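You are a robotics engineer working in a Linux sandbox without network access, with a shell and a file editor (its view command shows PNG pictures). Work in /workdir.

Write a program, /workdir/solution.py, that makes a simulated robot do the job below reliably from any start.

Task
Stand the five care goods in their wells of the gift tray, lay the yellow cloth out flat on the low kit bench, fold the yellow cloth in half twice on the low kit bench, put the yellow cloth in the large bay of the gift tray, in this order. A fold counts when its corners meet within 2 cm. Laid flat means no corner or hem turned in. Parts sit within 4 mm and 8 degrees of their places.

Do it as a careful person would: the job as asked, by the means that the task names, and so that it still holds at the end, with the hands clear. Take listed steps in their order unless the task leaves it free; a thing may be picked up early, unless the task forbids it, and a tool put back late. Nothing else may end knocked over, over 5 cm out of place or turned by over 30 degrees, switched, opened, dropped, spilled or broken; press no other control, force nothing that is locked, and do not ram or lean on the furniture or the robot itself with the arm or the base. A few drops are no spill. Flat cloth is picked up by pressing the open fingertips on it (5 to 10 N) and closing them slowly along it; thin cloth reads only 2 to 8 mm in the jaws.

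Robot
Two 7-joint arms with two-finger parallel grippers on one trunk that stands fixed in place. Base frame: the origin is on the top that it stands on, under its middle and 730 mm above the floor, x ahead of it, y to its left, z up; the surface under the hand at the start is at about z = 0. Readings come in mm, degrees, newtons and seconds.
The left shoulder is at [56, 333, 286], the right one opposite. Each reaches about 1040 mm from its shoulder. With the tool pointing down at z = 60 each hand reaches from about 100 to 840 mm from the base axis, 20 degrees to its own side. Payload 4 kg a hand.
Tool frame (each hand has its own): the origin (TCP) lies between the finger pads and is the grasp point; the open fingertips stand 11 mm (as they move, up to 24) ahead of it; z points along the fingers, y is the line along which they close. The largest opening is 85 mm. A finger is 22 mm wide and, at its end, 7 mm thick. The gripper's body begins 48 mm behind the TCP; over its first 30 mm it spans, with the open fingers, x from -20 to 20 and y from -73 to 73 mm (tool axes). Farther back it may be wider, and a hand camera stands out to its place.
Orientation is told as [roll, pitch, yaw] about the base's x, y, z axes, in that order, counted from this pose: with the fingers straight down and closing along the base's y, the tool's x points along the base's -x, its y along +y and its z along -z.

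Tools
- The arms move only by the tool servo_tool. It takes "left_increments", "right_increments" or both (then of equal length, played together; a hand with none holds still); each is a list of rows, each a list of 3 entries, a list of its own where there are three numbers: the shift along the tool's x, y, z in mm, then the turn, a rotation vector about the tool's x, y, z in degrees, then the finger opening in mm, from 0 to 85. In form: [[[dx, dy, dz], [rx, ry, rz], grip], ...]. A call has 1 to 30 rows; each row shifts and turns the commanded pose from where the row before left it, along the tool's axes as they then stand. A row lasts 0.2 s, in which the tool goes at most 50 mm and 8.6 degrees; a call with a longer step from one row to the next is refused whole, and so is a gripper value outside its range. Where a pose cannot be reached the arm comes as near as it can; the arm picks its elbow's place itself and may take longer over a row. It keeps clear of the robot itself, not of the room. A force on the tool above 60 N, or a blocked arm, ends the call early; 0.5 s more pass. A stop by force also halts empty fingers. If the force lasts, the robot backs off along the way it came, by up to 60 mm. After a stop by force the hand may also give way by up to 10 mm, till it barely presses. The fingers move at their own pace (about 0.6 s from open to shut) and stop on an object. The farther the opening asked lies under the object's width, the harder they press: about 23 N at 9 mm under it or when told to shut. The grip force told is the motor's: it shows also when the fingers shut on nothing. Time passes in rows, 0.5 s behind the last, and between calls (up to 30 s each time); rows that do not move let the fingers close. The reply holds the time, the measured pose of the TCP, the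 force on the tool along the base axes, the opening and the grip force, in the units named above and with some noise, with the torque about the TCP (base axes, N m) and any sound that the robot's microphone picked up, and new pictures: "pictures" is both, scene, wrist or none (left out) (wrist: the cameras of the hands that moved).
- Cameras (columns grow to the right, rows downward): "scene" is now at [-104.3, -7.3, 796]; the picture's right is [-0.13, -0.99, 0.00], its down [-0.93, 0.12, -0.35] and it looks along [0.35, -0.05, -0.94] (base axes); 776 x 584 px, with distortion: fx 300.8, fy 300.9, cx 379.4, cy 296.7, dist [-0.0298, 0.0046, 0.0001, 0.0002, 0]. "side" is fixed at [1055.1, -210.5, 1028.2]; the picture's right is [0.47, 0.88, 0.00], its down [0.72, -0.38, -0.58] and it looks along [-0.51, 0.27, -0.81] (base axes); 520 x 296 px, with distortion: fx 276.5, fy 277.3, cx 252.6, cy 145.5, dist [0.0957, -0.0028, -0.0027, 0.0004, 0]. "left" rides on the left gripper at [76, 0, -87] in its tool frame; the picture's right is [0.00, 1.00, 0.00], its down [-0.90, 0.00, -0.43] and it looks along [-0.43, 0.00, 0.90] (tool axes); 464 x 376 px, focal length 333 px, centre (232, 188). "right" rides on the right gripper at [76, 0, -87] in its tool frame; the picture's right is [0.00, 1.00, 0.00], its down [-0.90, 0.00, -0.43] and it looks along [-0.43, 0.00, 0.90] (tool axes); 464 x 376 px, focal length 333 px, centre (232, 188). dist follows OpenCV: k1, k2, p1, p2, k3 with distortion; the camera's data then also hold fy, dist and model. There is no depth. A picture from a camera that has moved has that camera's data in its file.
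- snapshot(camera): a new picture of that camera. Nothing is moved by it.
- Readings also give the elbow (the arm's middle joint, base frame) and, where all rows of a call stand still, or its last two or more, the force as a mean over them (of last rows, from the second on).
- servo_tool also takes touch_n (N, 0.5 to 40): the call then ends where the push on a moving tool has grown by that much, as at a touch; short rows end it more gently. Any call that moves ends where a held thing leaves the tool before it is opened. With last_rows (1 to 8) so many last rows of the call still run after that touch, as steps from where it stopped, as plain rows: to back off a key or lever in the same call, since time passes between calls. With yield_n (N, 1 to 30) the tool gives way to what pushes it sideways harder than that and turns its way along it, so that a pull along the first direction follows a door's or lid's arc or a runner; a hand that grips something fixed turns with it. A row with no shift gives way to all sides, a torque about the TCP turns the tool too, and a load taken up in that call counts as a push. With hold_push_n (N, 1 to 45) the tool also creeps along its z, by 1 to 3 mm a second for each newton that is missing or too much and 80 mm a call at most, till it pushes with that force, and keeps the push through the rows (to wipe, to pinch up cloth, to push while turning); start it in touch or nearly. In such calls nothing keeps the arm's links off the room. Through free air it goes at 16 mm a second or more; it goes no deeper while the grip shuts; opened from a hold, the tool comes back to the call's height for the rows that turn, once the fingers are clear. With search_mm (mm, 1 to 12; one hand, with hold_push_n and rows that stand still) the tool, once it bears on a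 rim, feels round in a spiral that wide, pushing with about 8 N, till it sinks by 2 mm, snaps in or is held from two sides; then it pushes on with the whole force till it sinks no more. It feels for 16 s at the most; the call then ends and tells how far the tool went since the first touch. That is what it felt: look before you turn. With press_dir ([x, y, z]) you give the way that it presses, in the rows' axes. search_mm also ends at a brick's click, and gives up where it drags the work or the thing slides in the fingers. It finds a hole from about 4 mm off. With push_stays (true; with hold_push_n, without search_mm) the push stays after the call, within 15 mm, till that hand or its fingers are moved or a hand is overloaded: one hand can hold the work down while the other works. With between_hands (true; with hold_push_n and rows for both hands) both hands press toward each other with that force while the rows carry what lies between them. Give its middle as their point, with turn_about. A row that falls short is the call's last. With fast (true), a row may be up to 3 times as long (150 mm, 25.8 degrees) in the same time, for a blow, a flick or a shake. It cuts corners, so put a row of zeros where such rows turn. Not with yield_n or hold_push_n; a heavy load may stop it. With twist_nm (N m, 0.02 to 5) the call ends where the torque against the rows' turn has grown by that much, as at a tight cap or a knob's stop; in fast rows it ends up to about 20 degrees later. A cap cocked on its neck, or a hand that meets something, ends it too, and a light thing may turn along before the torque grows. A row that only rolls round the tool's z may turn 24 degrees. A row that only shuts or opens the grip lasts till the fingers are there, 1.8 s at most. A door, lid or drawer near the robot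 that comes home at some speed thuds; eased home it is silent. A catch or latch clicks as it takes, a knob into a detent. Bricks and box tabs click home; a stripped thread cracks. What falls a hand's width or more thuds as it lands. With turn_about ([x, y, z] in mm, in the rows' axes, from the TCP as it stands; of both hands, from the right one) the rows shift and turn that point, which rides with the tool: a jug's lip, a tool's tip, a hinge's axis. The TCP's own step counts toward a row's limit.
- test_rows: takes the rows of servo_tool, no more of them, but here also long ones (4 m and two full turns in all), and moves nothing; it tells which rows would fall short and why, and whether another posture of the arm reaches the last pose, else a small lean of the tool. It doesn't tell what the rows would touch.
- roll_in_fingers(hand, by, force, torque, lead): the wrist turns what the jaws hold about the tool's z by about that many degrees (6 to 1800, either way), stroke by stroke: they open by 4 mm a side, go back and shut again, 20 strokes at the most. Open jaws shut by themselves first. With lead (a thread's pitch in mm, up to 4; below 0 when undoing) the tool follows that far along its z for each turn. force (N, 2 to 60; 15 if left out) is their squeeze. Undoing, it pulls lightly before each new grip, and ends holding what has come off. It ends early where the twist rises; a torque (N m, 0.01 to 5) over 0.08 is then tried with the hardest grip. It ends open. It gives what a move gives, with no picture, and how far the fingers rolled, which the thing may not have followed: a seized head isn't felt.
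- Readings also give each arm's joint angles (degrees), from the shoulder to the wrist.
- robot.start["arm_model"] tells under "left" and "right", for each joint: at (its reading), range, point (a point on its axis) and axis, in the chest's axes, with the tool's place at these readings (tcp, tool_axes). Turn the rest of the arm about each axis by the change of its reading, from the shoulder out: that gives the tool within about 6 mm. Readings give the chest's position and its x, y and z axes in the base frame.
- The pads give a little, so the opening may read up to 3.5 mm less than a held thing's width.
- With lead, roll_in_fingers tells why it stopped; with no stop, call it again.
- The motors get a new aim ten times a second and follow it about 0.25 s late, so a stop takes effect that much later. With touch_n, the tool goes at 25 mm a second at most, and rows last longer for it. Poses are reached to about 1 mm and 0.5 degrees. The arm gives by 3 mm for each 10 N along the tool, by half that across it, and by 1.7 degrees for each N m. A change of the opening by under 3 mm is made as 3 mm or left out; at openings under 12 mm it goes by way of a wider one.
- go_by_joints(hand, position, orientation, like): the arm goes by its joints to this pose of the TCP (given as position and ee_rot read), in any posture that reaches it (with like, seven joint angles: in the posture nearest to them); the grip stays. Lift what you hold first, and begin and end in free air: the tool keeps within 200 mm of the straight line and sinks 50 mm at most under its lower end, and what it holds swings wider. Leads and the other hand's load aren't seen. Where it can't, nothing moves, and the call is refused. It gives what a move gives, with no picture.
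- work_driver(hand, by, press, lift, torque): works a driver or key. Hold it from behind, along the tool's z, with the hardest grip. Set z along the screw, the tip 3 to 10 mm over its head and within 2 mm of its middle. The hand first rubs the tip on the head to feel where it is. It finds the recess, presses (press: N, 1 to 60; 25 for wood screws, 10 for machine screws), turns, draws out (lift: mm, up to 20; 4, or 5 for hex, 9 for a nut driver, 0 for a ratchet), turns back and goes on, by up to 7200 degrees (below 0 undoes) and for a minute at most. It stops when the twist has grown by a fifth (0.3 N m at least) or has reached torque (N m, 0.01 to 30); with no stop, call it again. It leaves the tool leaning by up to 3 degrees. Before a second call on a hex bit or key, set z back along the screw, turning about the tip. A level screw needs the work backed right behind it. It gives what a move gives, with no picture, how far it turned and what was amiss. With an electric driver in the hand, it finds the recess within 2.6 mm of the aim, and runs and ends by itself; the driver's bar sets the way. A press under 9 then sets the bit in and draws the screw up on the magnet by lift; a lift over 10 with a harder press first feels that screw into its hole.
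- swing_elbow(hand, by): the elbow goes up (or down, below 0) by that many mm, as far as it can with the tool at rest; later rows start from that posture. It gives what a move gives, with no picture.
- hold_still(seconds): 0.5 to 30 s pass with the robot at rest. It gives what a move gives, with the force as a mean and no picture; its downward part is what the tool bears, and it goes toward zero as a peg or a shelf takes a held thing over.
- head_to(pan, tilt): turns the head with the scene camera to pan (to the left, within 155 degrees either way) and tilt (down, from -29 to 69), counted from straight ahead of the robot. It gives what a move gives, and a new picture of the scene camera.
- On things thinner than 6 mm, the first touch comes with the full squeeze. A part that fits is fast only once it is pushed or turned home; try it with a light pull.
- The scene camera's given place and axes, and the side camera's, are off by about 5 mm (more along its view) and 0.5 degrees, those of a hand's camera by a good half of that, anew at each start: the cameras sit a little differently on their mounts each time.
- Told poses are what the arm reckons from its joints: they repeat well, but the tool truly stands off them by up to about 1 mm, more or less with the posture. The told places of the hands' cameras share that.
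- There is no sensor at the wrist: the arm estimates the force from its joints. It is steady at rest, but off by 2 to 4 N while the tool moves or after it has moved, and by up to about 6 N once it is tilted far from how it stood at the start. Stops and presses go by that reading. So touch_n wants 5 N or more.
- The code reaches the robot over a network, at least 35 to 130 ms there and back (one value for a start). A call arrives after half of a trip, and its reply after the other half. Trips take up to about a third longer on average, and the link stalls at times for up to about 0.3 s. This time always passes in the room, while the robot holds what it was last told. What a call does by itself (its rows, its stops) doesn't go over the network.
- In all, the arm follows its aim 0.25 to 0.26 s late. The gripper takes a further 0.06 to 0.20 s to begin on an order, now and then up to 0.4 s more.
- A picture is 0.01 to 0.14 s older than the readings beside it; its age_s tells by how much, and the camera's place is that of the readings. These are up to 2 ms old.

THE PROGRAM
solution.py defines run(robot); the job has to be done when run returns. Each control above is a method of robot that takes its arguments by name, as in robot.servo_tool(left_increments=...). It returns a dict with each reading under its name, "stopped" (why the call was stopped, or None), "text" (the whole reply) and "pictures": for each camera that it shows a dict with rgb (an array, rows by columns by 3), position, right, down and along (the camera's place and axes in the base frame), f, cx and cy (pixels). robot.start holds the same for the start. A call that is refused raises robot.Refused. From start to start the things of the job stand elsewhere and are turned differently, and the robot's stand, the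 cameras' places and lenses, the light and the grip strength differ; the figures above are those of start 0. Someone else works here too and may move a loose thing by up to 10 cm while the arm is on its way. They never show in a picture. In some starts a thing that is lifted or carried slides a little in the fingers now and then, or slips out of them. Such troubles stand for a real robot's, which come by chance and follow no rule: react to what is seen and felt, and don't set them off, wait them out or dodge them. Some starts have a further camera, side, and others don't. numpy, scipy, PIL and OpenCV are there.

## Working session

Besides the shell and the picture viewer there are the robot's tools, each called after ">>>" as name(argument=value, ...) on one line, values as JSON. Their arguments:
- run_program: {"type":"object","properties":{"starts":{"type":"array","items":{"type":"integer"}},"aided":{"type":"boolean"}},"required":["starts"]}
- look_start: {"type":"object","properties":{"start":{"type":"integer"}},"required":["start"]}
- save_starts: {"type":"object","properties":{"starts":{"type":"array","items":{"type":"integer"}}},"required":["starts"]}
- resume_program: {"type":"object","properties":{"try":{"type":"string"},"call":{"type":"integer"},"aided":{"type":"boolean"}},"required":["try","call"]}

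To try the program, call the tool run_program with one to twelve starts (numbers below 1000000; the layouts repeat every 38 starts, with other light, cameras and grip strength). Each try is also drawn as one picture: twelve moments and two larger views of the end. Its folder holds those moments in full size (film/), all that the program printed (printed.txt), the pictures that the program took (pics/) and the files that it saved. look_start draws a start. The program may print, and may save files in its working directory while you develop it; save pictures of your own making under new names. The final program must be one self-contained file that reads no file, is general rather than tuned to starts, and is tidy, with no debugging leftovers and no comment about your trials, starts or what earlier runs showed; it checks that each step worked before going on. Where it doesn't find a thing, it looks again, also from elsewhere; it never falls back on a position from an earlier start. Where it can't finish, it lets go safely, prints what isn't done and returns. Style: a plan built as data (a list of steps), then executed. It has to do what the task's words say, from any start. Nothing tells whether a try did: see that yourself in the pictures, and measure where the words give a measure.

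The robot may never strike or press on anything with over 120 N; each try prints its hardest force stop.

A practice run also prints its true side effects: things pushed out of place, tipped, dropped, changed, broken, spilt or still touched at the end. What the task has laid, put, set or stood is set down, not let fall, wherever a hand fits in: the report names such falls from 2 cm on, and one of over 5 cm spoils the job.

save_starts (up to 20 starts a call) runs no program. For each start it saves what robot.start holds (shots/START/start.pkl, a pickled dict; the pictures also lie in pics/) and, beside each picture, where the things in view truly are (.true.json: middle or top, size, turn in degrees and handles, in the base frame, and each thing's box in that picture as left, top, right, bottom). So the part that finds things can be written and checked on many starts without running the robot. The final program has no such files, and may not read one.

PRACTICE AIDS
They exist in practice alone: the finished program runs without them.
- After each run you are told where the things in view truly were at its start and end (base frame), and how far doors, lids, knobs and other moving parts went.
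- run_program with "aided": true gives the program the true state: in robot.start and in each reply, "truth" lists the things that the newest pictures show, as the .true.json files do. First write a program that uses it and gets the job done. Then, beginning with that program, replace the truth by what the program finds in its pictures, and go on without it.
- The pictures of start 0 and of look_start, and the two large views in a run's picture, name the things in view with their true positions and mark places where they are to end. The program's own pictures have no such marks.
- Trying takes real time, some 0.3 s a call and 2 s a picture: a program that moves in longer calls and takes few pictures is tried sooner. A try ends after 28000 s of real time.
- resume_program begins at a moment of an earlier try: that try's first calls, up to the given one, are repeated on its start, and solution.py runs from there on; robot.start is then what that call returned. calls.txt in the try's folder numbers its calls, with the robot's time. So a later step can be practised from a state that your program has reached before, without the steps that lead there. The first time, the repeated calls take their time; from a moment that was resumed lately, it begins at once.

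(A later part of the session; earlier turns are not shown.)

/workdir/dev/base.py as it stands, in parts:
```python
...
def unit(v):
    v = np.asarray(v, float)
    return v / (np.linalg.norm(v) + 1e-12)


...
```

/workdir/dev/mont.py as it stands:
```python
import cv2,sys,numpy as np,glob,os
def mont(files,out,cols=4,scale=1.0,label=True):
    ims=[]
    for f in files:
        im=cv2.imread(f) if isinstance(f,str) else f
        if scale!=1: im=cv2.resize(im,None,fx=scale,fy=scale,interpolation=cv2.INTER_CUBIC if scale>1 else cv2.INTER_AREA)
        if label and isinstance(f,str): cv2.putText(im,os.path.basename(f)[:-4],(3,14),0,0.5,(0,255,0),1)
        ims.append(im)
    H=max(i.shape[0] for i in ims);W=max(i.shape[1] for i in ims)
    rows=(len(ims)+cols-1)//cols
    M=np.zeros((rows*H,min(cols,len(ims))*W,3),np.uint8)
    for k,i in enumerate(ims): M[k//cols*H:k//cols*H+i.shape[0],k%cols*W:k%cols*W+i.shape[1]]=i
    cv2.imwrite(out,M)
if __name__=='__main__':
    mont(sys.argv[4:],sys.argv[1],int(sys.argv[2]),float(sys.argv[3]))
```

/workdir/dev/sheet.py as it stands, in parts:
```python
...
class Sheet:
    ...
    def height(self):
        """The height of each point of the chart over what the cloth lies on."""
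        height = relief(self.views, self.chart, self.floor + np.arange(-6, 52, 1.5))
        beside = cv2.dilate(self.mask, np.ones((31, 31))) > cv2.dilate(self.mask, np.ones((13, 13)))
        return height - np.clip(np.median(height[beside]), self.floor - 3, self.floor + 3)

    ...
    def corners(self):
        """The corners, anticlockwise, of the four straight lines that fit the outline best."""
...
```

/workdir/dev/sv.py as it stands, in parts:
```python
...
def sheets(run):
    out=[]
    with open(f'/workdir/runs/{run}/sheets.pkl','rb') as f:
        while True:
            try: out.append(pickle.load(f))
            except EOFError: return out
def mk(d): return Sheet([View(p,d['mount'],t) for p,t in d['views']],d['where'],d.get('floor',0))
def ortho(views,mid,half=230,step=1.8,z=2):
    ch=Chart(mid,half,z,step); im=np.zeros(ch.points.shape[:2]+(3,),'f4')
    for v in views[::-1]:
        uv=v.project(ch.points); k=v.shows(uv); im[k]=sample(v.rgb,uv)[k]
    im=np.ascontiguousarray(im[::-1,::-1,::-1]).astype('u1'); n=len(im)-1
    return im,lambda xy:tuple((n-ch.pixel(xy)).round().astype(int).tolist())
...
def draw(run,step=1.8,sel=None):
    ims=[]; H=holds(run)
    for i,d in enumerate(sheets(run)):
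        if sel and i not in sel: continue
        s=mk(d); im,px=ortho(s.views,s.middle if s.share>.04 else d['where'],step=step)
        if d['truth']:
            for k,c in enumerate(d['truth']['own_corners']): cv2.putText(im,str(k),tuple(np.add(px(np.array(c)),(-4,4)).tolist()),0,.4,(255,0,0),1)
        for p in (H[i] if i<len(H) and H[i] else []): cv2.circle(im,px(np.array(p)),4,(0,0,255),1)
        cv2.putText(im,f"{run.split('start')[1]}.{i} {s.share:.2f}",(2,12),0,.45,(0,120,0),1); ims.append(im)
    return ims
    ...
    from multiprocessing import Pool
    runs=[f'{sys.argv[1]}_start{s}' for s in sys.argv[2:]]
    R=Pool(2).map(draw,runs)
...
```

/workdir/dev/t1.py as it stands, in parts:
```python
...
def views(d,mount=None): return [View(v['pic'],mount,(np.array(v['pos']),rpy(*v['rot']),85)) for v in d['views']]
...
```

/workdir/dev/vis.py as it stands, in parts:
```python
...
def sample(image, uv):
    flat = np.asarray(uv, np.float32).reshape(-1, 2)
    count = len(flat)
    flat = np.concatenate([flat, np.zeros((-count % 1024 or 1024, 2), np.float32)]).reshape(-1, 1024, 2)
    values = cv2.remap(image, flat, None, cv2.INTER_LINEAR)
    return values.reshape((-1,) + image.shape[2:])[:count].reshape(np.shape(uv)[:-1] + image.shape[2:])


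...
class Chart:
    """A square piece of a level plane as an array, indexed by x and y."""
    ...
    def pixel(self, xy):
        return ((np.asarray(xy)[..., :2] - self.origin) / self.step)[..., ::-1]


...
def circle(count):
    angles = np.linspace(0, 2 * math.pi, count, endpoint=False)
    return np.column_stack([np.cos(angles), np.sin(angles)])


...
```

View /workdir/dev/a.png

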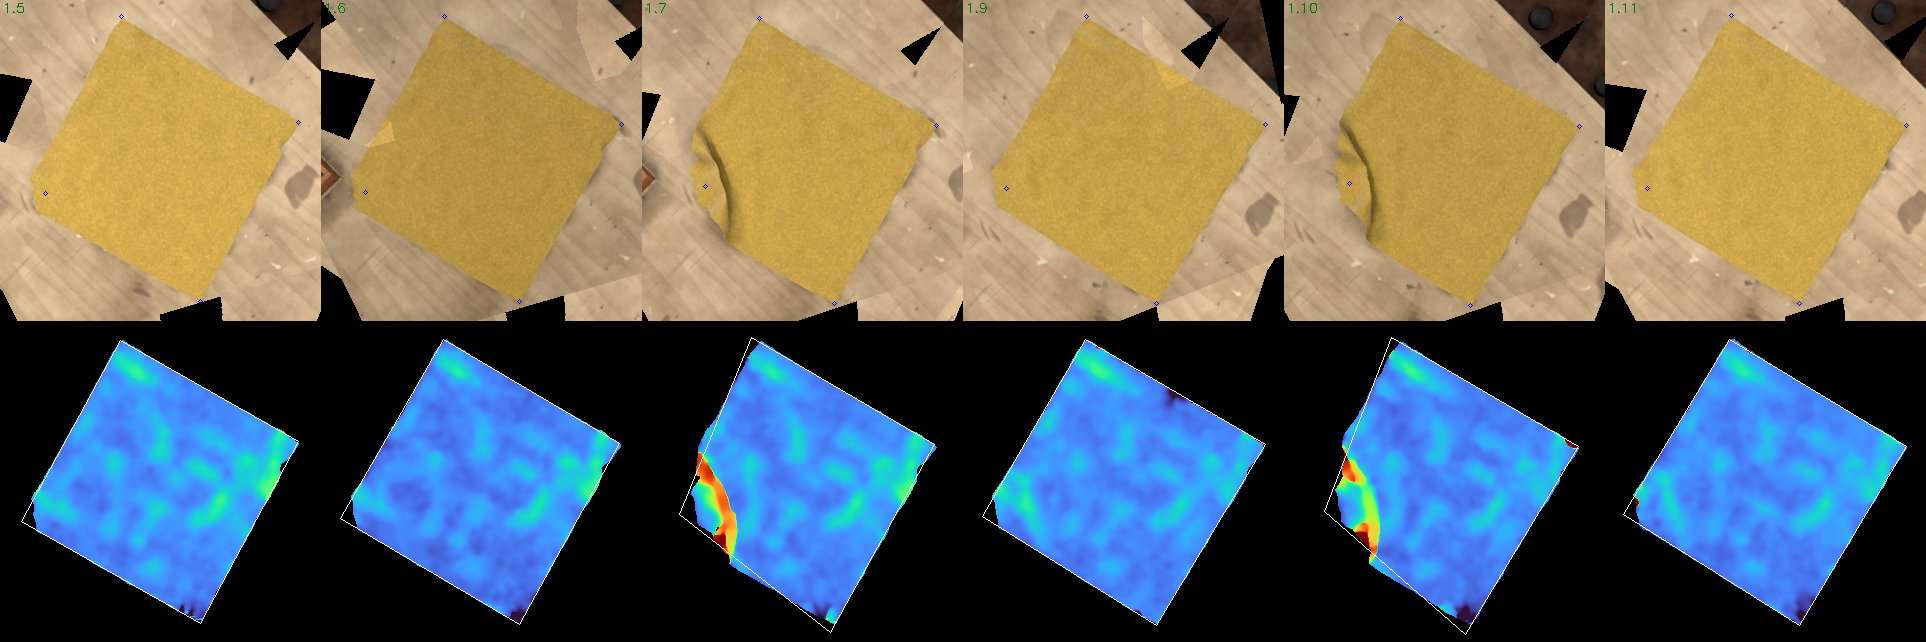

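```bash
cd /workdir/dev; export OMP_NUM_THREADS=1; cat > t51.py <<'E'
# corner zooms: t51.py RUN s.i.k ...  (k = own corner index); ortho + height
from sv import *
ims=[];hs=[]
for a in sys.argv[2:]:
    s,i,k=a.split('.'); d=sheets(f'{sys.argv[1]}_start{s}')[int(i)]; sh=mk(d); c=np.array(d['truth']['own_corners'][int(k)])
    q=sh.corners[np.linalg.norm(sh.corners-c[:2],axis=1).argmin()]; mid=q+25*unit(sh.middle-q)
    im,px=ortho(sh.views[1:2],mid,half=60,step=.6); g=im.astype('f4'); im=np.clip(g+1.5*(g-cv2.GaussianBlur(g,(0,0),12)),0,255).astype('u1')
    ch=Chart(mid,60,0,.6); h=sample(sh.height.astype('f4'),sh.chart.pixel(ch.points))
    hm=cv2.applyColorMap(np.clip((h+3)*10,0,255).astype('u1'),cv2.COLORMAP_TURBO); hm[sample(sh.mask,sh.chart.pixel(ch.points))==0]=0
    hm=np.ascontiguousarray(hm[::-1,::-1])
    for m in (im,hm): cv2.circle(m,px(c),3,(255,0,0),1)
    cv2.polylines(hm,[np.array([px(c) for c in sh.corners])],True,(255,255,255),1)
    cv2.putText(im,f"{a} z{c[2]:.0f}",(2,12),0,.45,(0,120,0),1); ims.append(im); hs.append(hm)
n=min(9,len(ims)); out=[]
for j in range(0,len(ims),n):
    pad=[0*ims[0]]*(n-len(ims[j:j+n])); out+=ims[j:j+n]+pad+hs[j:j+n]+pad
mont(out,'a.png',n)
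E
for s in 1 5 9; do echo == $s; grep -E "^SHEET| HOLD|  SEE" ../runs/031_start$s/log.txt | cut -c1-110 | awk '/SEE/{n++} /SHEET/{print n-1, $0} /HOLD/{print "    ",$0}' | head -22; done; python t51.py 031 5.4.3 5.5.3 5.7.3 5.8.3 5.10.3 5.12.3 5.13.3 5.16.3 1.4.1 9.3.1 9.4.1 9.5.1 9.8.1 9.10.1 9.14.1 9.4.3 9.8.3 9.14.3
```

```text
== 1
0 SHEET 23 [700.9, 344.5] ([[736, 421, 1], [627, 388, 1], [632, 293, 18], [782, 366, 2]], 0.26)
      HOLD 1 [[662.0, 300.0], [571.0, 105.0], [470.0, -27.0], [360.0, -96.0], [240.0, -101.0]]
1 SHEET 27 [303.9, -66.5] ([[357, -6, 2], [241, -7, 1], [211, -104, 11], [392, -34, 4]], 0.3)
      HOLD 1 [[371.0, -53.0], [495.0, 59.0], [536.0, 70.0], [493.0, -18.0], [366.0, -207.0]]
2 SHEET 45 [347.9, -98.7] ([[433, 30, 1], [278, 24, 1], [293, -252, 3], [371, -237, 4]], 0.48)
      HOLD 1 [[407.0, -166.0], [418.0, -25.0]]
3 SHEET 68 [418.9, -78.7] ([[587, -15, 1], [306, 59, 2], [258, -111, 4], [438, -251, 9]], 0.72)
      HOLD 1 [[476.0, -216.0], [550.0, -58.0]]
4 SHEET 87 [403.6, -49.4] ([[598, 11, 1], [333, 129, 2], [222, -137, 1], [454, -245, 6]], 0.9)
      HOLD 1 [[542.0, 23.0], [379.0, 94.0]]
5 SHEET 95 [386.1, -38.4] ([[588, 17, 1], [339, 124, 1], [188, -94, 3], [440, -233, 3]], 0.98)
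      HOLD 1 [[330.0, 157.0]]
6 SHEET 96 [373.7, 0.5] ([[576, 53, 1], [329, 164, 1], [175, -53, 4], [425, -196, 3]], 0.99)
      HOLD 1 [[322.0, 198.0]]
7 SHEET 91 [375.9, -7.9] ([[576, 53, 1], [339, 128, 1], [175, -53, 4], [425, -196, 3]], 0.93)
      HOLD 1 [[579.0, 64.0]]
8 SHEET 95 [411.0, 10.2] ([[614, 66, 1], [367, 168, 1], [212, -40, 4], [458, -185, 3]], 0.97)
      HOLD 1 [[359.0, 203.0]]
      HOLD 1 [[462.0, -184.0]]
9 SHEET 97 [424.8, -41.2] ([[627, 11, 1], [385, 123, 1], [224, -88, 3], [475, -241, 4]], 0.99)
      HOLD 1 [[376.0, 157.0]]
10 SHEET 90 [427.4, -51.4] ([[627, 11, 1], [395, 82, 1], [224, -88, 3], [475, -241, 4]], 0.92)
== 5
0 SHEET 33 [676.0, 327.2] ([[759, 429, 1], [618, 421, 1], [557, 255, 2], [739, 310, 1]], 0.37)
      HOLD 1 [[734.0, 426.0], [761.0, 301.0], [693.0, 164.0], [529.0, 13.0], [269.0, -151.0]]
1 SHEET 88 [420.7, -40.3] ([[248, -166, 3], [539, -179, 1], [581, 94, 1], [365, 52, 1]], 0.91)
      HOLD 1 [[529.0, -126.0], [560.0, 41.0]]
2 SHEET 87 [421.4, -40.2] ([[254, -170, 3], [545, -180, 1], [581, 86, 1], [363, 51, 1]], 0.9)
      HOLD 1 [[314.0, -156.0], [486.0, -162.0]]
3 SHEET 91 [396.7, -53.8] ([[286, -227, 1], [566, -153, 1], [495, 127, 1], [247, 11, 3]], 0.94)
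      HOLD 1 [[239.0, 45.0]]
5 SHEET 94 [340.4, -20.9] ([[241, -198, 1], [513, -119, 1], [441, 160, 1], [184, 49, 3]], 0.96)
      HOLD 1 [[172.0, 78.0]]
7 SHEET 94 [275.3, 16.4] ([[172, -160, 1], [448, -83, 1], [375, 197, 1], [122, 90, 4]], 0.96)
      HOLD 1 [[107.0, 113.0]]
8 SHEET 87 [284.4, 11.6] ([[171, -159, 1], [448, -83, 1], [374, 198, 1], [177, 65, 1]], 0.9)
      HOLD 1 [[420.0, -30.0], [379.0, 137.0]]
9 SHEET 93 [395.9, -53.2] ([[201, -110, 1], [458, -240, 1], [595, -1, 1], [335, 111, 11]], 0.95)
      HOLD 1 [[346.0, 137.0]]
11 SHEET 96 [381.3, 5.3] ([[186, -49, 1], [437, -189, 1], [582, 57, 1], [326, 177, 20]], 0.98)
      HOLD 1 [[330.0, 201.0]]
      HOLD 1 [[583.0, 60.0]]
12 SHEET 96 [416.3, 14.9] ([[219, -34, 1], [466, -182, 1], [620, 68, 1], [364, 188, 21]], 0.98)
      HOLD 1 [[365.0, 210.0]]
13 SHEET 94 [417.6, 13.0] ([[219, -34, 1], [466, -182, 1], [620, 68, 1], [369, 174, 9]], 0.97)
== 9
0 SHEET 28 [675.1, 323.4] ([[760, 417, 2], [637, 401, 1], [556, 279, 13], [743, 306, 1]], 0.32)
      HOLD 1 [[725.0, 286.0], [545.0, 92.0], [409.0, -46.0], [316.0, -127.0], [269.0, -151.0]]
1 SHEET 78 [387.6, -77.2] ([[541, -187, 1], [466, 95, 1], [303, 44, 1], [270, -183, 1]], 0.8)
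      HOLD 1 [[518.0, -135.0], [476.0, 40.0]]
2 SHEET 88 [394.1, -45.3] ([[459, -238, 1], [546, -12, 1], [354, 158, 1], [219, -88, 16]], 0.91)
      HOLD 1 [[525.0, -3.0], [391.0, 116.0]]
3 SHEET 87 [418.9, -41.4] ([[497, -202, 1], [559, 29, 1], [349, 151, 1], [254, -114, 16]], 0.9)
      HOLD 1 [[341.0, 90.0], [279.0, -57.0]]
4 SHEET 93 [382.2, -59.1] ([[569, -145, 1], [452, 88, 1], [198, 36, 2], [292, -232, 15]], 0.95)
      HOLD 1 [[473.0, 111.0]]
6 SHEET 93 [412.8, 0.9] ([[600, -86, 1], [488, 162, 1], [227, 92, 1], [322, -173, 15]], 0.96)
      HOLD 1 [[504.0, 177.0]]
7 SHEET 89 [409.5, -6.1] ([[600, -86, 1], [472, 127, 1], [227, 92, 1], [322, -173, 15]], 0.92)
      HOLD 1 [[372.0, -146.0], [540.0, -92.0]]
8 SHEET 91 [395.2, -54.6] ([[552, -170, 4], [490, 96, 1], [220, 43, 1], [292, -229, 9]], 0.94)
      HOLD 1 [[249.0, -4.0], [295.0, -176.0]]
9 SHEET 94 [391.5, -46.0] ([[569, -148, 2], [476, 109, 1], [210, 56, 1], [292, -225, 7]], 0.97)
      HOLD 1 [[490.0, 127.0]]
11 SHEET 95 [413.9, -7.5] ([[589, -113, 2], [503, 154, 1], [231, 91, 1], [313, -187, 7]], 0.98)
      HOLD 1 [[515.0, 171.0]]
12 SHEET 90 [409.3, -16.0] ([[589, -113, 2], [482, 114, 1], [231, 91, 1], [313, -187, 7]], 0.92)
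      HOLD 1 [[604.0, -105.0]]
```

View /workdir/dev/a.png

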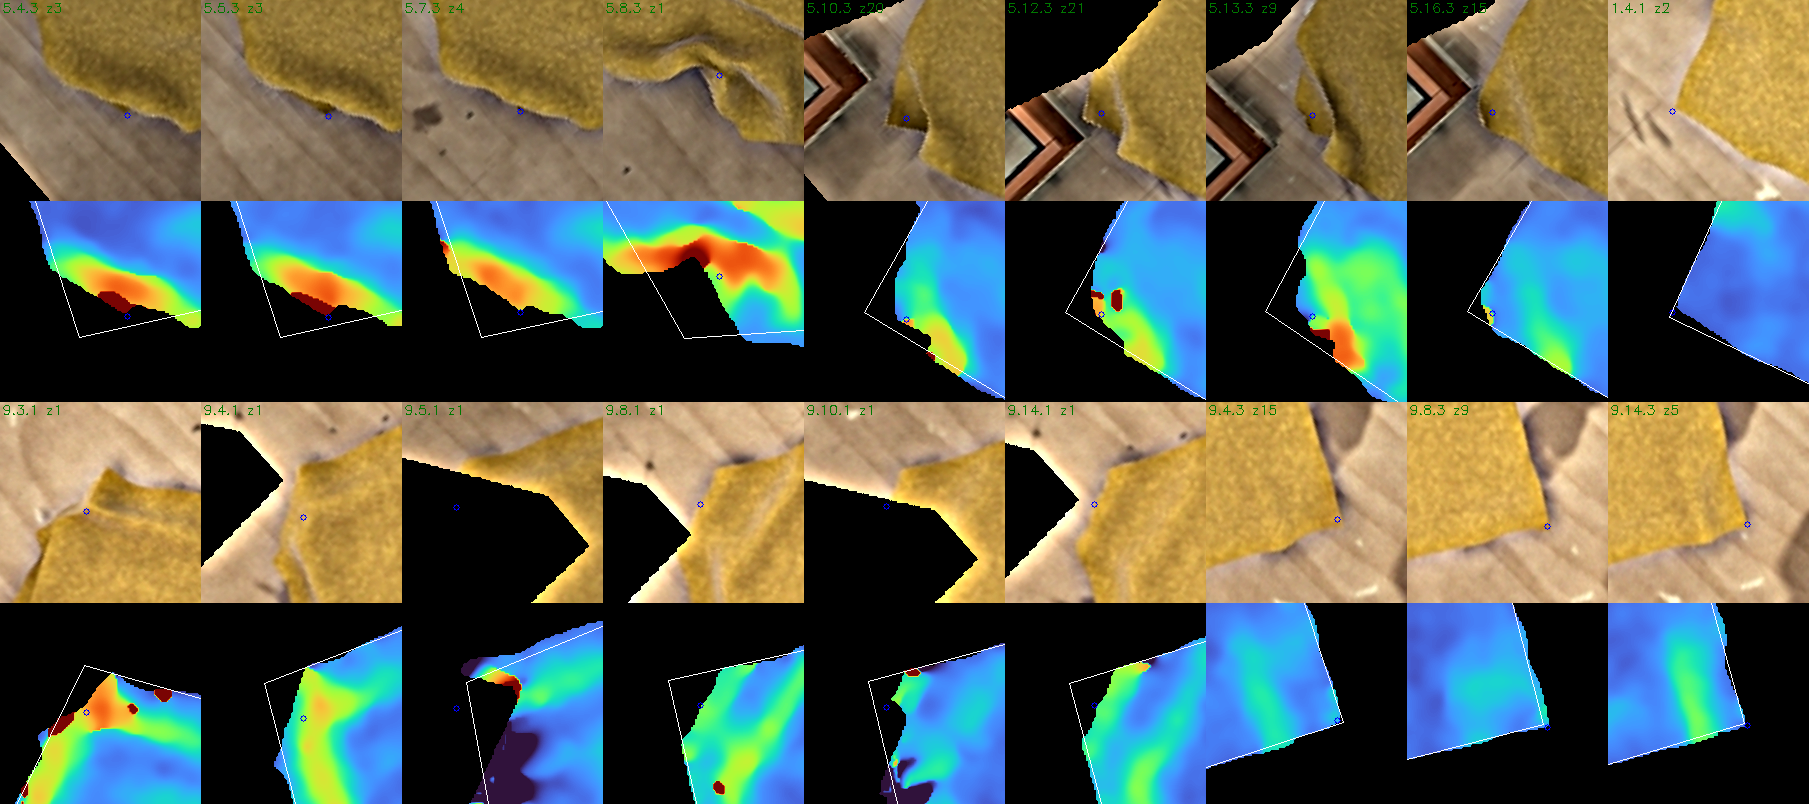

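```bash
cd /workdir; cat dev/base.py; grep -n "" runs/031_start1/calls.txt | sed -n '1,3p'; grep -E "^SHEET|laid|  up" runs/031_start1/log.txt | cut -c1-200 | head -16; grep -nE "left'\]|hold_push" runs/031_start1/trace.txt | cut -c1-170 | sed -n '20,50p'
```

```text
import functools
import itertools
import math
from collections import namedtuple

import numpy as np
import cv2
from scipy.spatial.transform import Rotation

HANDS = ('left', 'right')
DOWN = np.diag([-1.0, 1.0, -1.0])
UP = np.array([0.0, 0.0, 1.0])
Posture = namedtuple('Posture', 'elbow reach lean twist bend roll')


def unit(v):
    v = np.asarray(v, float)
    return v / (np.linalg.norm(v) + 1e-12)


def cross(a, b):
    return np.array([a[1] * b[2] - a[2] * b[1], a[2] * b[0] - a[0] * b[2], a[0] * b[1] - a[1] * b[0]])


def angle_between(a, b):
    return math.degrees(math.acos(max(-1.0, min(1.0, unit(a) @ unit(b)))))


def rpy(roll, pitch, yaw):
    return Rotation.from_euler('xyz', [roll, pitch, yaw], degrees=True).as_matrix() @ DOWN


def turn(vector):
    return cv2.Rodrigues(np.radians(np.asarray(vector, float)))[0]


def turn_of(matrix):
    return Rotation.from_matrix(matrix).as_rotvec(degrees=True)


def heading(v):
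    return math.degrees(math.atan2(v[1], v[0]))


def way(angle):
    return np.array([math.cos(math.radians(angle)), math.sin(math.radians(angle))])


def wrap(angle):
    return (angle + 180.0) % 360.0 - 180.0


def at(xy, z):
    return np.array([xy[0], xy[1], z], float)


class Arms:
    UPPER, FORE, HAND = 421.0, 314.5, 309.5

    def __init__(self, robot):
        self.robot = robot
        self.now = robot.start
        self.grip = {h: 85.0 for h in HANDS}
        chest = np.array(robot.start['chest position'], float)
        self.shoulder = {h: chest + robot.start['arm_model'][h]['point'][1] for h in HANDS}

    def pose(self, hand):
        return np.array(self.now[hand + '_position'], float), rpy(*self.now[hand + '_ee_rot'])

    def width(self, hand):
        return self.now[hand + '_gripper_width']

    def posture(self, hand, p, R):
        """The arm's posture for a pose, with the elbow up."""
        line = p - self.HAND * R[:, 2] - self.shoulder[hand]
        reach = np.linalg.norm(line)
        d = min(reach, self.UPPER + self.FORE - 1)
        a = (self.UPPER ** 2 - self.FORE ** 2 + d * d) / (2 * d)
        e = unit(line)
        elbow = a * e + math.sqrt(max(self.UPPER ** 2 - a * a, 0)) * unit(UP - e * e[2])
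        fore = unit(d * e - elbow)
        hinge = unit(cross(fore, R[:, 2]))
        return Posture(self.shoulder[hand] + elbow, reach, math.degrees(math.atan2(elbow[:2] @ unit(e[:2]), elbow[2])), angle_between(hinge, unit(cross(elbow, fore))),
                       angle_between(fore, R[:, 2]), math.degrees(math.atan2(cross(hinge, -R[:, 1]) @ R[:, 2], -hinge @ R[:, 1])))

    def ease(self, hand, p, R, passing=False):
        """How far a pose lies inside what the arm can do; below 0 it is out of reach."""
        arm = self.posture(hand, p, R)
        return min((arm.reach - 255) / 4, (722 - arm.reach) / 4, arm.lean + 12 * passing, (100 - arm.twist) / 2, 2 * (arm.bend - 8), 113 - arm.bend,
                   99 if passing else 162 - abs(arm.roll))

    def apart(self, *poses):
        """The least gap between the two hands and forearms."""
        parts = [[0, 0, z, 47] for z in range(-125, -340, -35)] + [[78, y, -100, 22] for y in (-25, 25)]
        parts = np.array(parts + [[0, y, -68, 20] for y in (-50, 0, 50)] + [[-30, 0, -100, 23]])
        balls = []
        for hand, (p, R) in zip(HANDS, poses):
            fore = np.linspace(p - self.HAND * R[:, 2], self.posture(hand, p, R).elbow, 7)
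            balls.append((np.vstack([p + parts[:, :3] @ R.T, fore]), np.concatenate([parts[:, 3], np.full(7, 55)])))
        (a, ra), (b, rb) = balls
        return (np.linalg.norm(a[:, None] - b, axis=-1) - ra[:, None] - rb).min()

    def reached(self, hand, pose):
        p, R = self.pose(hand)
        return np.linalg.norm(p - pose[0]) < 6 and np.linalg.norm(turn_of(R.T @ pose[1])) < 4

    def go_by_joints(self, hand, p, R):
        """Goes to a pose high in the air, in the arm's usual posture."""
        side, here = 1 if hand == 'left' else -1, self.pose(hand)[0]
        self.go({hand: [(at(here, max(here[2], 220)),)]})
        like = [-side * heading(p - self.shoulder[hand]), 25, 0, 90, 0, 65, side * self.posture(hand, p, R).roll]
        try:
            self.now = self.robot.go_by_joints(hand=hand, position=list(map(float, p)), like=like,
                                               orientation=Rotation.from_matrix(R @ DOWN).as_euler('xyz', degrees=True).tolist())
        except self.robot.Refused:
            self.now = self.robot.swing_elbow(hand=hand, by=300)
        log('  ->', self.now[hand + '_joint angles'])

    def straighten(self, hand):
        """Brings an empty arm back to its usual posture if its elbow has swung out or its wrist has turned over."""
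        joints = self.now[hand + '_joint angles']
        if joints[1] < -15 or abs(joints[2]) > 75 or joints[5] < 0:
            log('STRAIGHTEN', joints)
            azimuth = heading(self.pose(hand)[0] - self.shoulder[hand])
            self.go_by_joints(hand, at(self.shoulder[hand][:2] + 420 * way(azimuth), 220), rpy(0, 0, azimuth + 180))

    def legs(self, hand, stops):
        """Splits a path into shifts, swings of the tool's axis and twists about it that the wrist can follow."""
        p, R = self.pose(hand)
        grip = self.grip[hand]
        roll = self.posture(hand, p, R).roll
        told = self.now[hand + '_joint angles'][6] * (1 if hand == 'left' else -1)
        roll = told + wrap(roll - told)
        legs = []
        for stop in stops:
            q, Q, g = (tuple(stop) + (None, None))[:3]
            q = p if q is None else np.asarray(q, float)
            Q = R if Q is None else Q
            grip = grip if g is None else min(g, 85)
            axis = np.cross(R[:, 2], Q[:, 2])
            swing = unit(axis) * math.degrees(math.atan2(np.linalg.norm(axis), R[:, 2] @ Q[:, 2]))
            twist = turn_of((turn(swing) @ R).T @ Q)[2]
            for t in np.linspace(0, 1, 13)[1:]:
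                roll += wrap(self.posture(hand, p + t * (q - p), turn(t * swing) @ R @ turn([0, 0, t * twist])).roll - roll)
            if abs(roll) > 190 and abs(twist) > 1:
                twist -= math.copysign(360, roll)
                roll -= math.copysign(360, roll)
            legs.append((p, R, q - p, swing, twist, grip))
            p, R = q, Q
        return legs

    def trace(self, hand, stops):
        """Poses along a path, from its first stop on."""
        return [(p + t * shift, turn(t * swing) @ R @ turn([0, 0, t * twist]))
                for p, R, shift, swing, twist, _ in self.legs(hand, stops)[1:]
                for t in np.linspace(0, 1, 4 + int(np.linalg.norm(shift) / 12 + math.hypot(np.linalg.norm(swing), twist) / 8))]

    def rows(self, paths, step, angle):
        legs = {h: self.legs(h, stops) for h, stops in paths.items()}
        counts = np.max([[max(1, math.ceil(np.linalg.norm(l[2]) / step),
                              math.ceil(math.hypot(np.linalg.norm(l[3]), l[4]) / angle)) for l in ls]
                         for ls in legs.values()], axis=0)
        rows = {}
        for hand, ls in legs.items():
            rows[hand] = []
            for (p, R, shift, swing, twist, grip), n in zip(ls, counts):
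                before = R
                for i in range(1, n + 1):
                    after = turn(swing * i / n) @ R @ turn([0, 0, twist * i / n])
                    rows[hand].append([(before.T @ shift / n).tolist(), turn_of(before.T @ after).tolist(), float(grip)])
                    before = after
        return rows

    def play(self, rows, pictures=None, **options):
        total = len(next(iter(rows.values())))
        for i in range(0, total, 30):
            part = {h + '_increments': r[i:i + 30] for h, r in rows.items()}
            if pictures and i + 30 >= total:
                part['pictures'] = pictures
            self.now = self.robot.servo_tool(**part, **options)
            for hand, r in rows.items():
                self.grip[hand] = r[min(i + 30, total) - 1][2]
            if self.now['stopped']:
                break
        return self.now['stopped']

    def go(self, paths, step=45.0, angle=8.3, **options):
        return self.play(self.rows(paths, step, angle), **options)
1:1 4.7 s servo_tool
2:2 8.8 s servo_tool
3:3 13.8 s servo_tool
SHEET 23 [700.9, 344.5] ([[736, 421, 1], [627, 388, 1], [632, 293, 18], [782, 366, 2]], 0.26)
SHEET 27 [303.9, -66.5] ([[357, -6, 2], [241, -7, 1], [211, -104, 11], [392, -34, 4]], 0.3)
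SHEET 45 [347.9, -98.7] ([[433, 30, 1], [278, 24, 1], [293, -252, 3], [371, -237, 4]], 0.48)
  up t121/282 |r [348, -119, 332] [-2, 0, 151] F[3, 6, 0] w2.1 g33 |l [438, 28, 332] [0, 0, 150] F[-2, -5, 0] w2.1 g32 stopped in row 5 (left hand): the force on the tool changed 
  laid t128/313 |r [470, -187, 32] [0, 0, 150] F[3, 10, 0] w2.1 g33 |l [556, -37, 30] [0, 0, 150] F[-2, -8, 2] w2.1 g33 
SHEET 68 [418.9, -78.7] ([[587, -15, 1], [306, 59, 2], [258, -111, 4], [438, -251, 9]], 0.72)
  up t170/406 |r [345, -132, 329] [0, 0, 150] F[0, 2, 1] w2.1 g34 |l [446, 42, 329] [0, 0, 150] F[0, -2, 0] w2.1 g33 
  laid t177/434 |r [462, -197, 30] [0, 0, 150] F[0, 2, 0] w2.1 g33 |l [560, -26, 30] [0, 0, 150] F[0, 2, 1] w2.1 g33 
SHEET 87 [403.6, -49.4] ([[598, 11, 1], [333, 129, 2], [222, -137, 1], [454, -245, 6]], 0.9)
  up t218/523 |r [481, -94, 329] [0, 0, -120] F[-3, 3, 0] w2.1 g32 |l [309, 3, 329] [0, 0, 60] F[6, -2, 0] w2.1 g33 
  laid t224/551 |r [548, 22, 28] [0, 0, -120] F[-4, 3, 0] w2.1 g33 |l [376, 120, 31] [0, 0, 60] F[4, -4, 1] w2.1 g33 
SHEET 95 [386.1, -38.4] ([[588, 17, 1], [339, 124, 1], [188, -94, 3], [440, -233, 3]], 0.98)
SHEET 96 [373.7, 0.5] ([[576, 53, 1], [329, 164, 1], [175, -53, 4], [425, -196, 3]], 0.99)
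SHEET 91 [375.9, -7.9] ([[576, 53, 1], [339, 128, 1], [175, -53, 4], [425, -196, 3]], 0.93)
SHEET 95 [411.0, 10.2] ([[614, 66, 1], [367, 168, 1], [212, -40, 4], [458, -185, 3]], 0.97)
SHEET 97 [424.8, -41.2] ([[627, 11, 1], [385, 123, 1], [224, -88, 3], [475, -241, 4]], 0.99)
41:43 t140 |l [415,0,307] [0,11,-113] F[2,-2,0] w85.1 q[60,28,19,71,1,86,-110]  ['left'] 
42:44 t143 |l [428,-82,307] [0,10,131] F[0,-1,1] w85.1 q[42,27,-9,73,5,70,-3]  ['left'] 
43:45 t147 |l [347,-60,306] [0,11,16] F[3,0,-1] w85.1 q[26,33,-39,70,10,86,102]  ['left'] 
49:51 t163 |r [476,-217,25] [0,0,123] F[-1,-1,9] w3.9 q[0,43,-23,109,29,33,-99] |l [553,-58,26] [0,0,155] F[2,2,8] w5.3 q[39,59,3,64,-3,57,-11] ['hold_push_n']  
55:57 t180 |r [449,-218,23] [0,0,150] F[-1,2,1] w48.3 q[-6,44,-31,114,40,33,-83] |l [572,-6,23] [0,0,150] F[1,-1,2] w48.3 q[33,58,1,67,-1,56,-2] ['hold_push_n']  
59:61 t189 |l [414,-1,306] [0,11,-113] F[0,-2,1] w85.1 q[65,29,28,72,-3,85,-106]  ['left'] 
60:62 t193 |l [428,-82,306] [0,10,131] F[0,0,0] w85.1 q[48,26,0,73,0,70,0]  ['left'] 
61:63 t197 |l [347,-59,306] [0,11,16] F[0,0,0] w85.1 q[32,30,-28,70,3,85,107]  ['left'] 
67:69 t212 |r [545,25,26] [0,1,-118] F[0,0,8] w5.5 q[14,66,-50,70,50,65,-5] |l [381,92,26] [0,0,65] F[0,0,8] w5.3 q[30,39,-8,115,12,27,67] ['hold_push_n']  
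73:75 t227 |r [569,10,22] [0,0,-120] F[0,2,0] w48.3 q[14,66,-46,67,47,65,-1] |l [357,132,23] [-1,0,60] F[2,-2,4] w48.3 q[25,37,-12,124,20,20,67] ['hold_push_n']  
77:79 t236 |l [348,-59,306] [0,11,17] F[2,1,0] w85.1 q[27,33,-38,70,9,86,102]  ['left'] 
78:80 t239 |l [428,-83,307] [0,11,131] F[-2,0,-1] w85.1 q[42,26,-9,73,5,70,-3]  ['left'] 
79:81 t243 |l [415,0,306] [0,10,-114] F[1,-1,-1] w85.1 q[60,28,20,71,0,86,-109]  ['left'] 
84:86 t258 |r [327,176,26] [0,0,-164] F[0,-2,7] w0.0 q[43,60,-39,77,40,57,-73] ['hold_push_n']  
87:89 t271 |l [337,-52,307] [0,11,16] F[0,0,-1] w85.1 q[28,30,-35,73,6,85,104]  ['left'] 
88:90 t275 |l [419,-76,306] [0,10,131] F[0,1,-1] w85.1 q[44,25,-7,75,3,69,-2]  ['left'] 
89:91 t278 |l [407,7,307] [0,10,-113] F[1,-2,0] w85.1 q[62,26,22,74,0,84,-109]  ['left'] 
94:96 t293 |r [340,131,26] [0,0,-165] F[-1,3,7] w0.0 q[38,56,-37,86,40,52,-73] ['hold_push_n']  
97:99 t306 |l [327,-14,306] [0,10,18] F[1,0,-1] w85.1 q[25,24,-31,81,2,81,107]  ['left'] 
98:100 t310 |l [408,-36,306] [0,10,133] F[1,0,0] w85.1 q[42,20,-6,83,2,67,-2]  ['left'] 
99:101 t314 |l [392,47,306] [0,10,-112] F[2,-1,0] w85.1 q[61,21,20,82,3,81,-110]  ['left'] 
103:105 t324 |l [599,69,25] [0,0,110] F[-2,-2,8] w0.0 q[20,56,-12,72,12,53,37] ['hold_push_n']  
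105:107 t329 |l [329,-23,307] [0,11,17] F[1,1,-3] w84.9 q[18,29,-46,78,10,83,100]  ['left'] 
106:108 t333 |l [410,-44,306] [0,11,133] F[-1,1,-1] w84.9 q[36,22,-17,82,7,67,-6]  ['left'] 
107:109 t337 |l [395,38,307] [0,11,-112] F[0,-1,1] w84.9 q[54,22,9,80,7,82,-114]  ['left'] 
112:114 t353 |r [468,-201,25] [0,0,-75] F[-1,2,8] w0.0 q[-13,52,-48,109,54,46,40] ['hold_push_n']  
115:117 t364 |l [364,-8,306] [0,10,22] F[2,2,-1] w84.9 q[21,27,-33,77,4,83,106]  ['left'] 
116:118 t369 |l [447,-23,305] [0,10,137] F[0,0,0] w84.9 q[38,23,-6,79,2,68,-2]  ['left'] 
117:119 t372 |l [426,58,306] [0,11,-108] F[2,-1,1] w84.9 q[57,24,22,78,2,83,-109]  ['left'] 
122:124 t386 |r [394,87,26] [0,0,-166] F[0,2,6] w0.0 q[31,55,-36,87,38,50,-66] ['hold_push_n']  
125:127 t398 |l [379,-58,306] [0,11,19] F[0,1,-1] w84.9 q[22,37,-46,66,15,89,98]  ['left'] 
```

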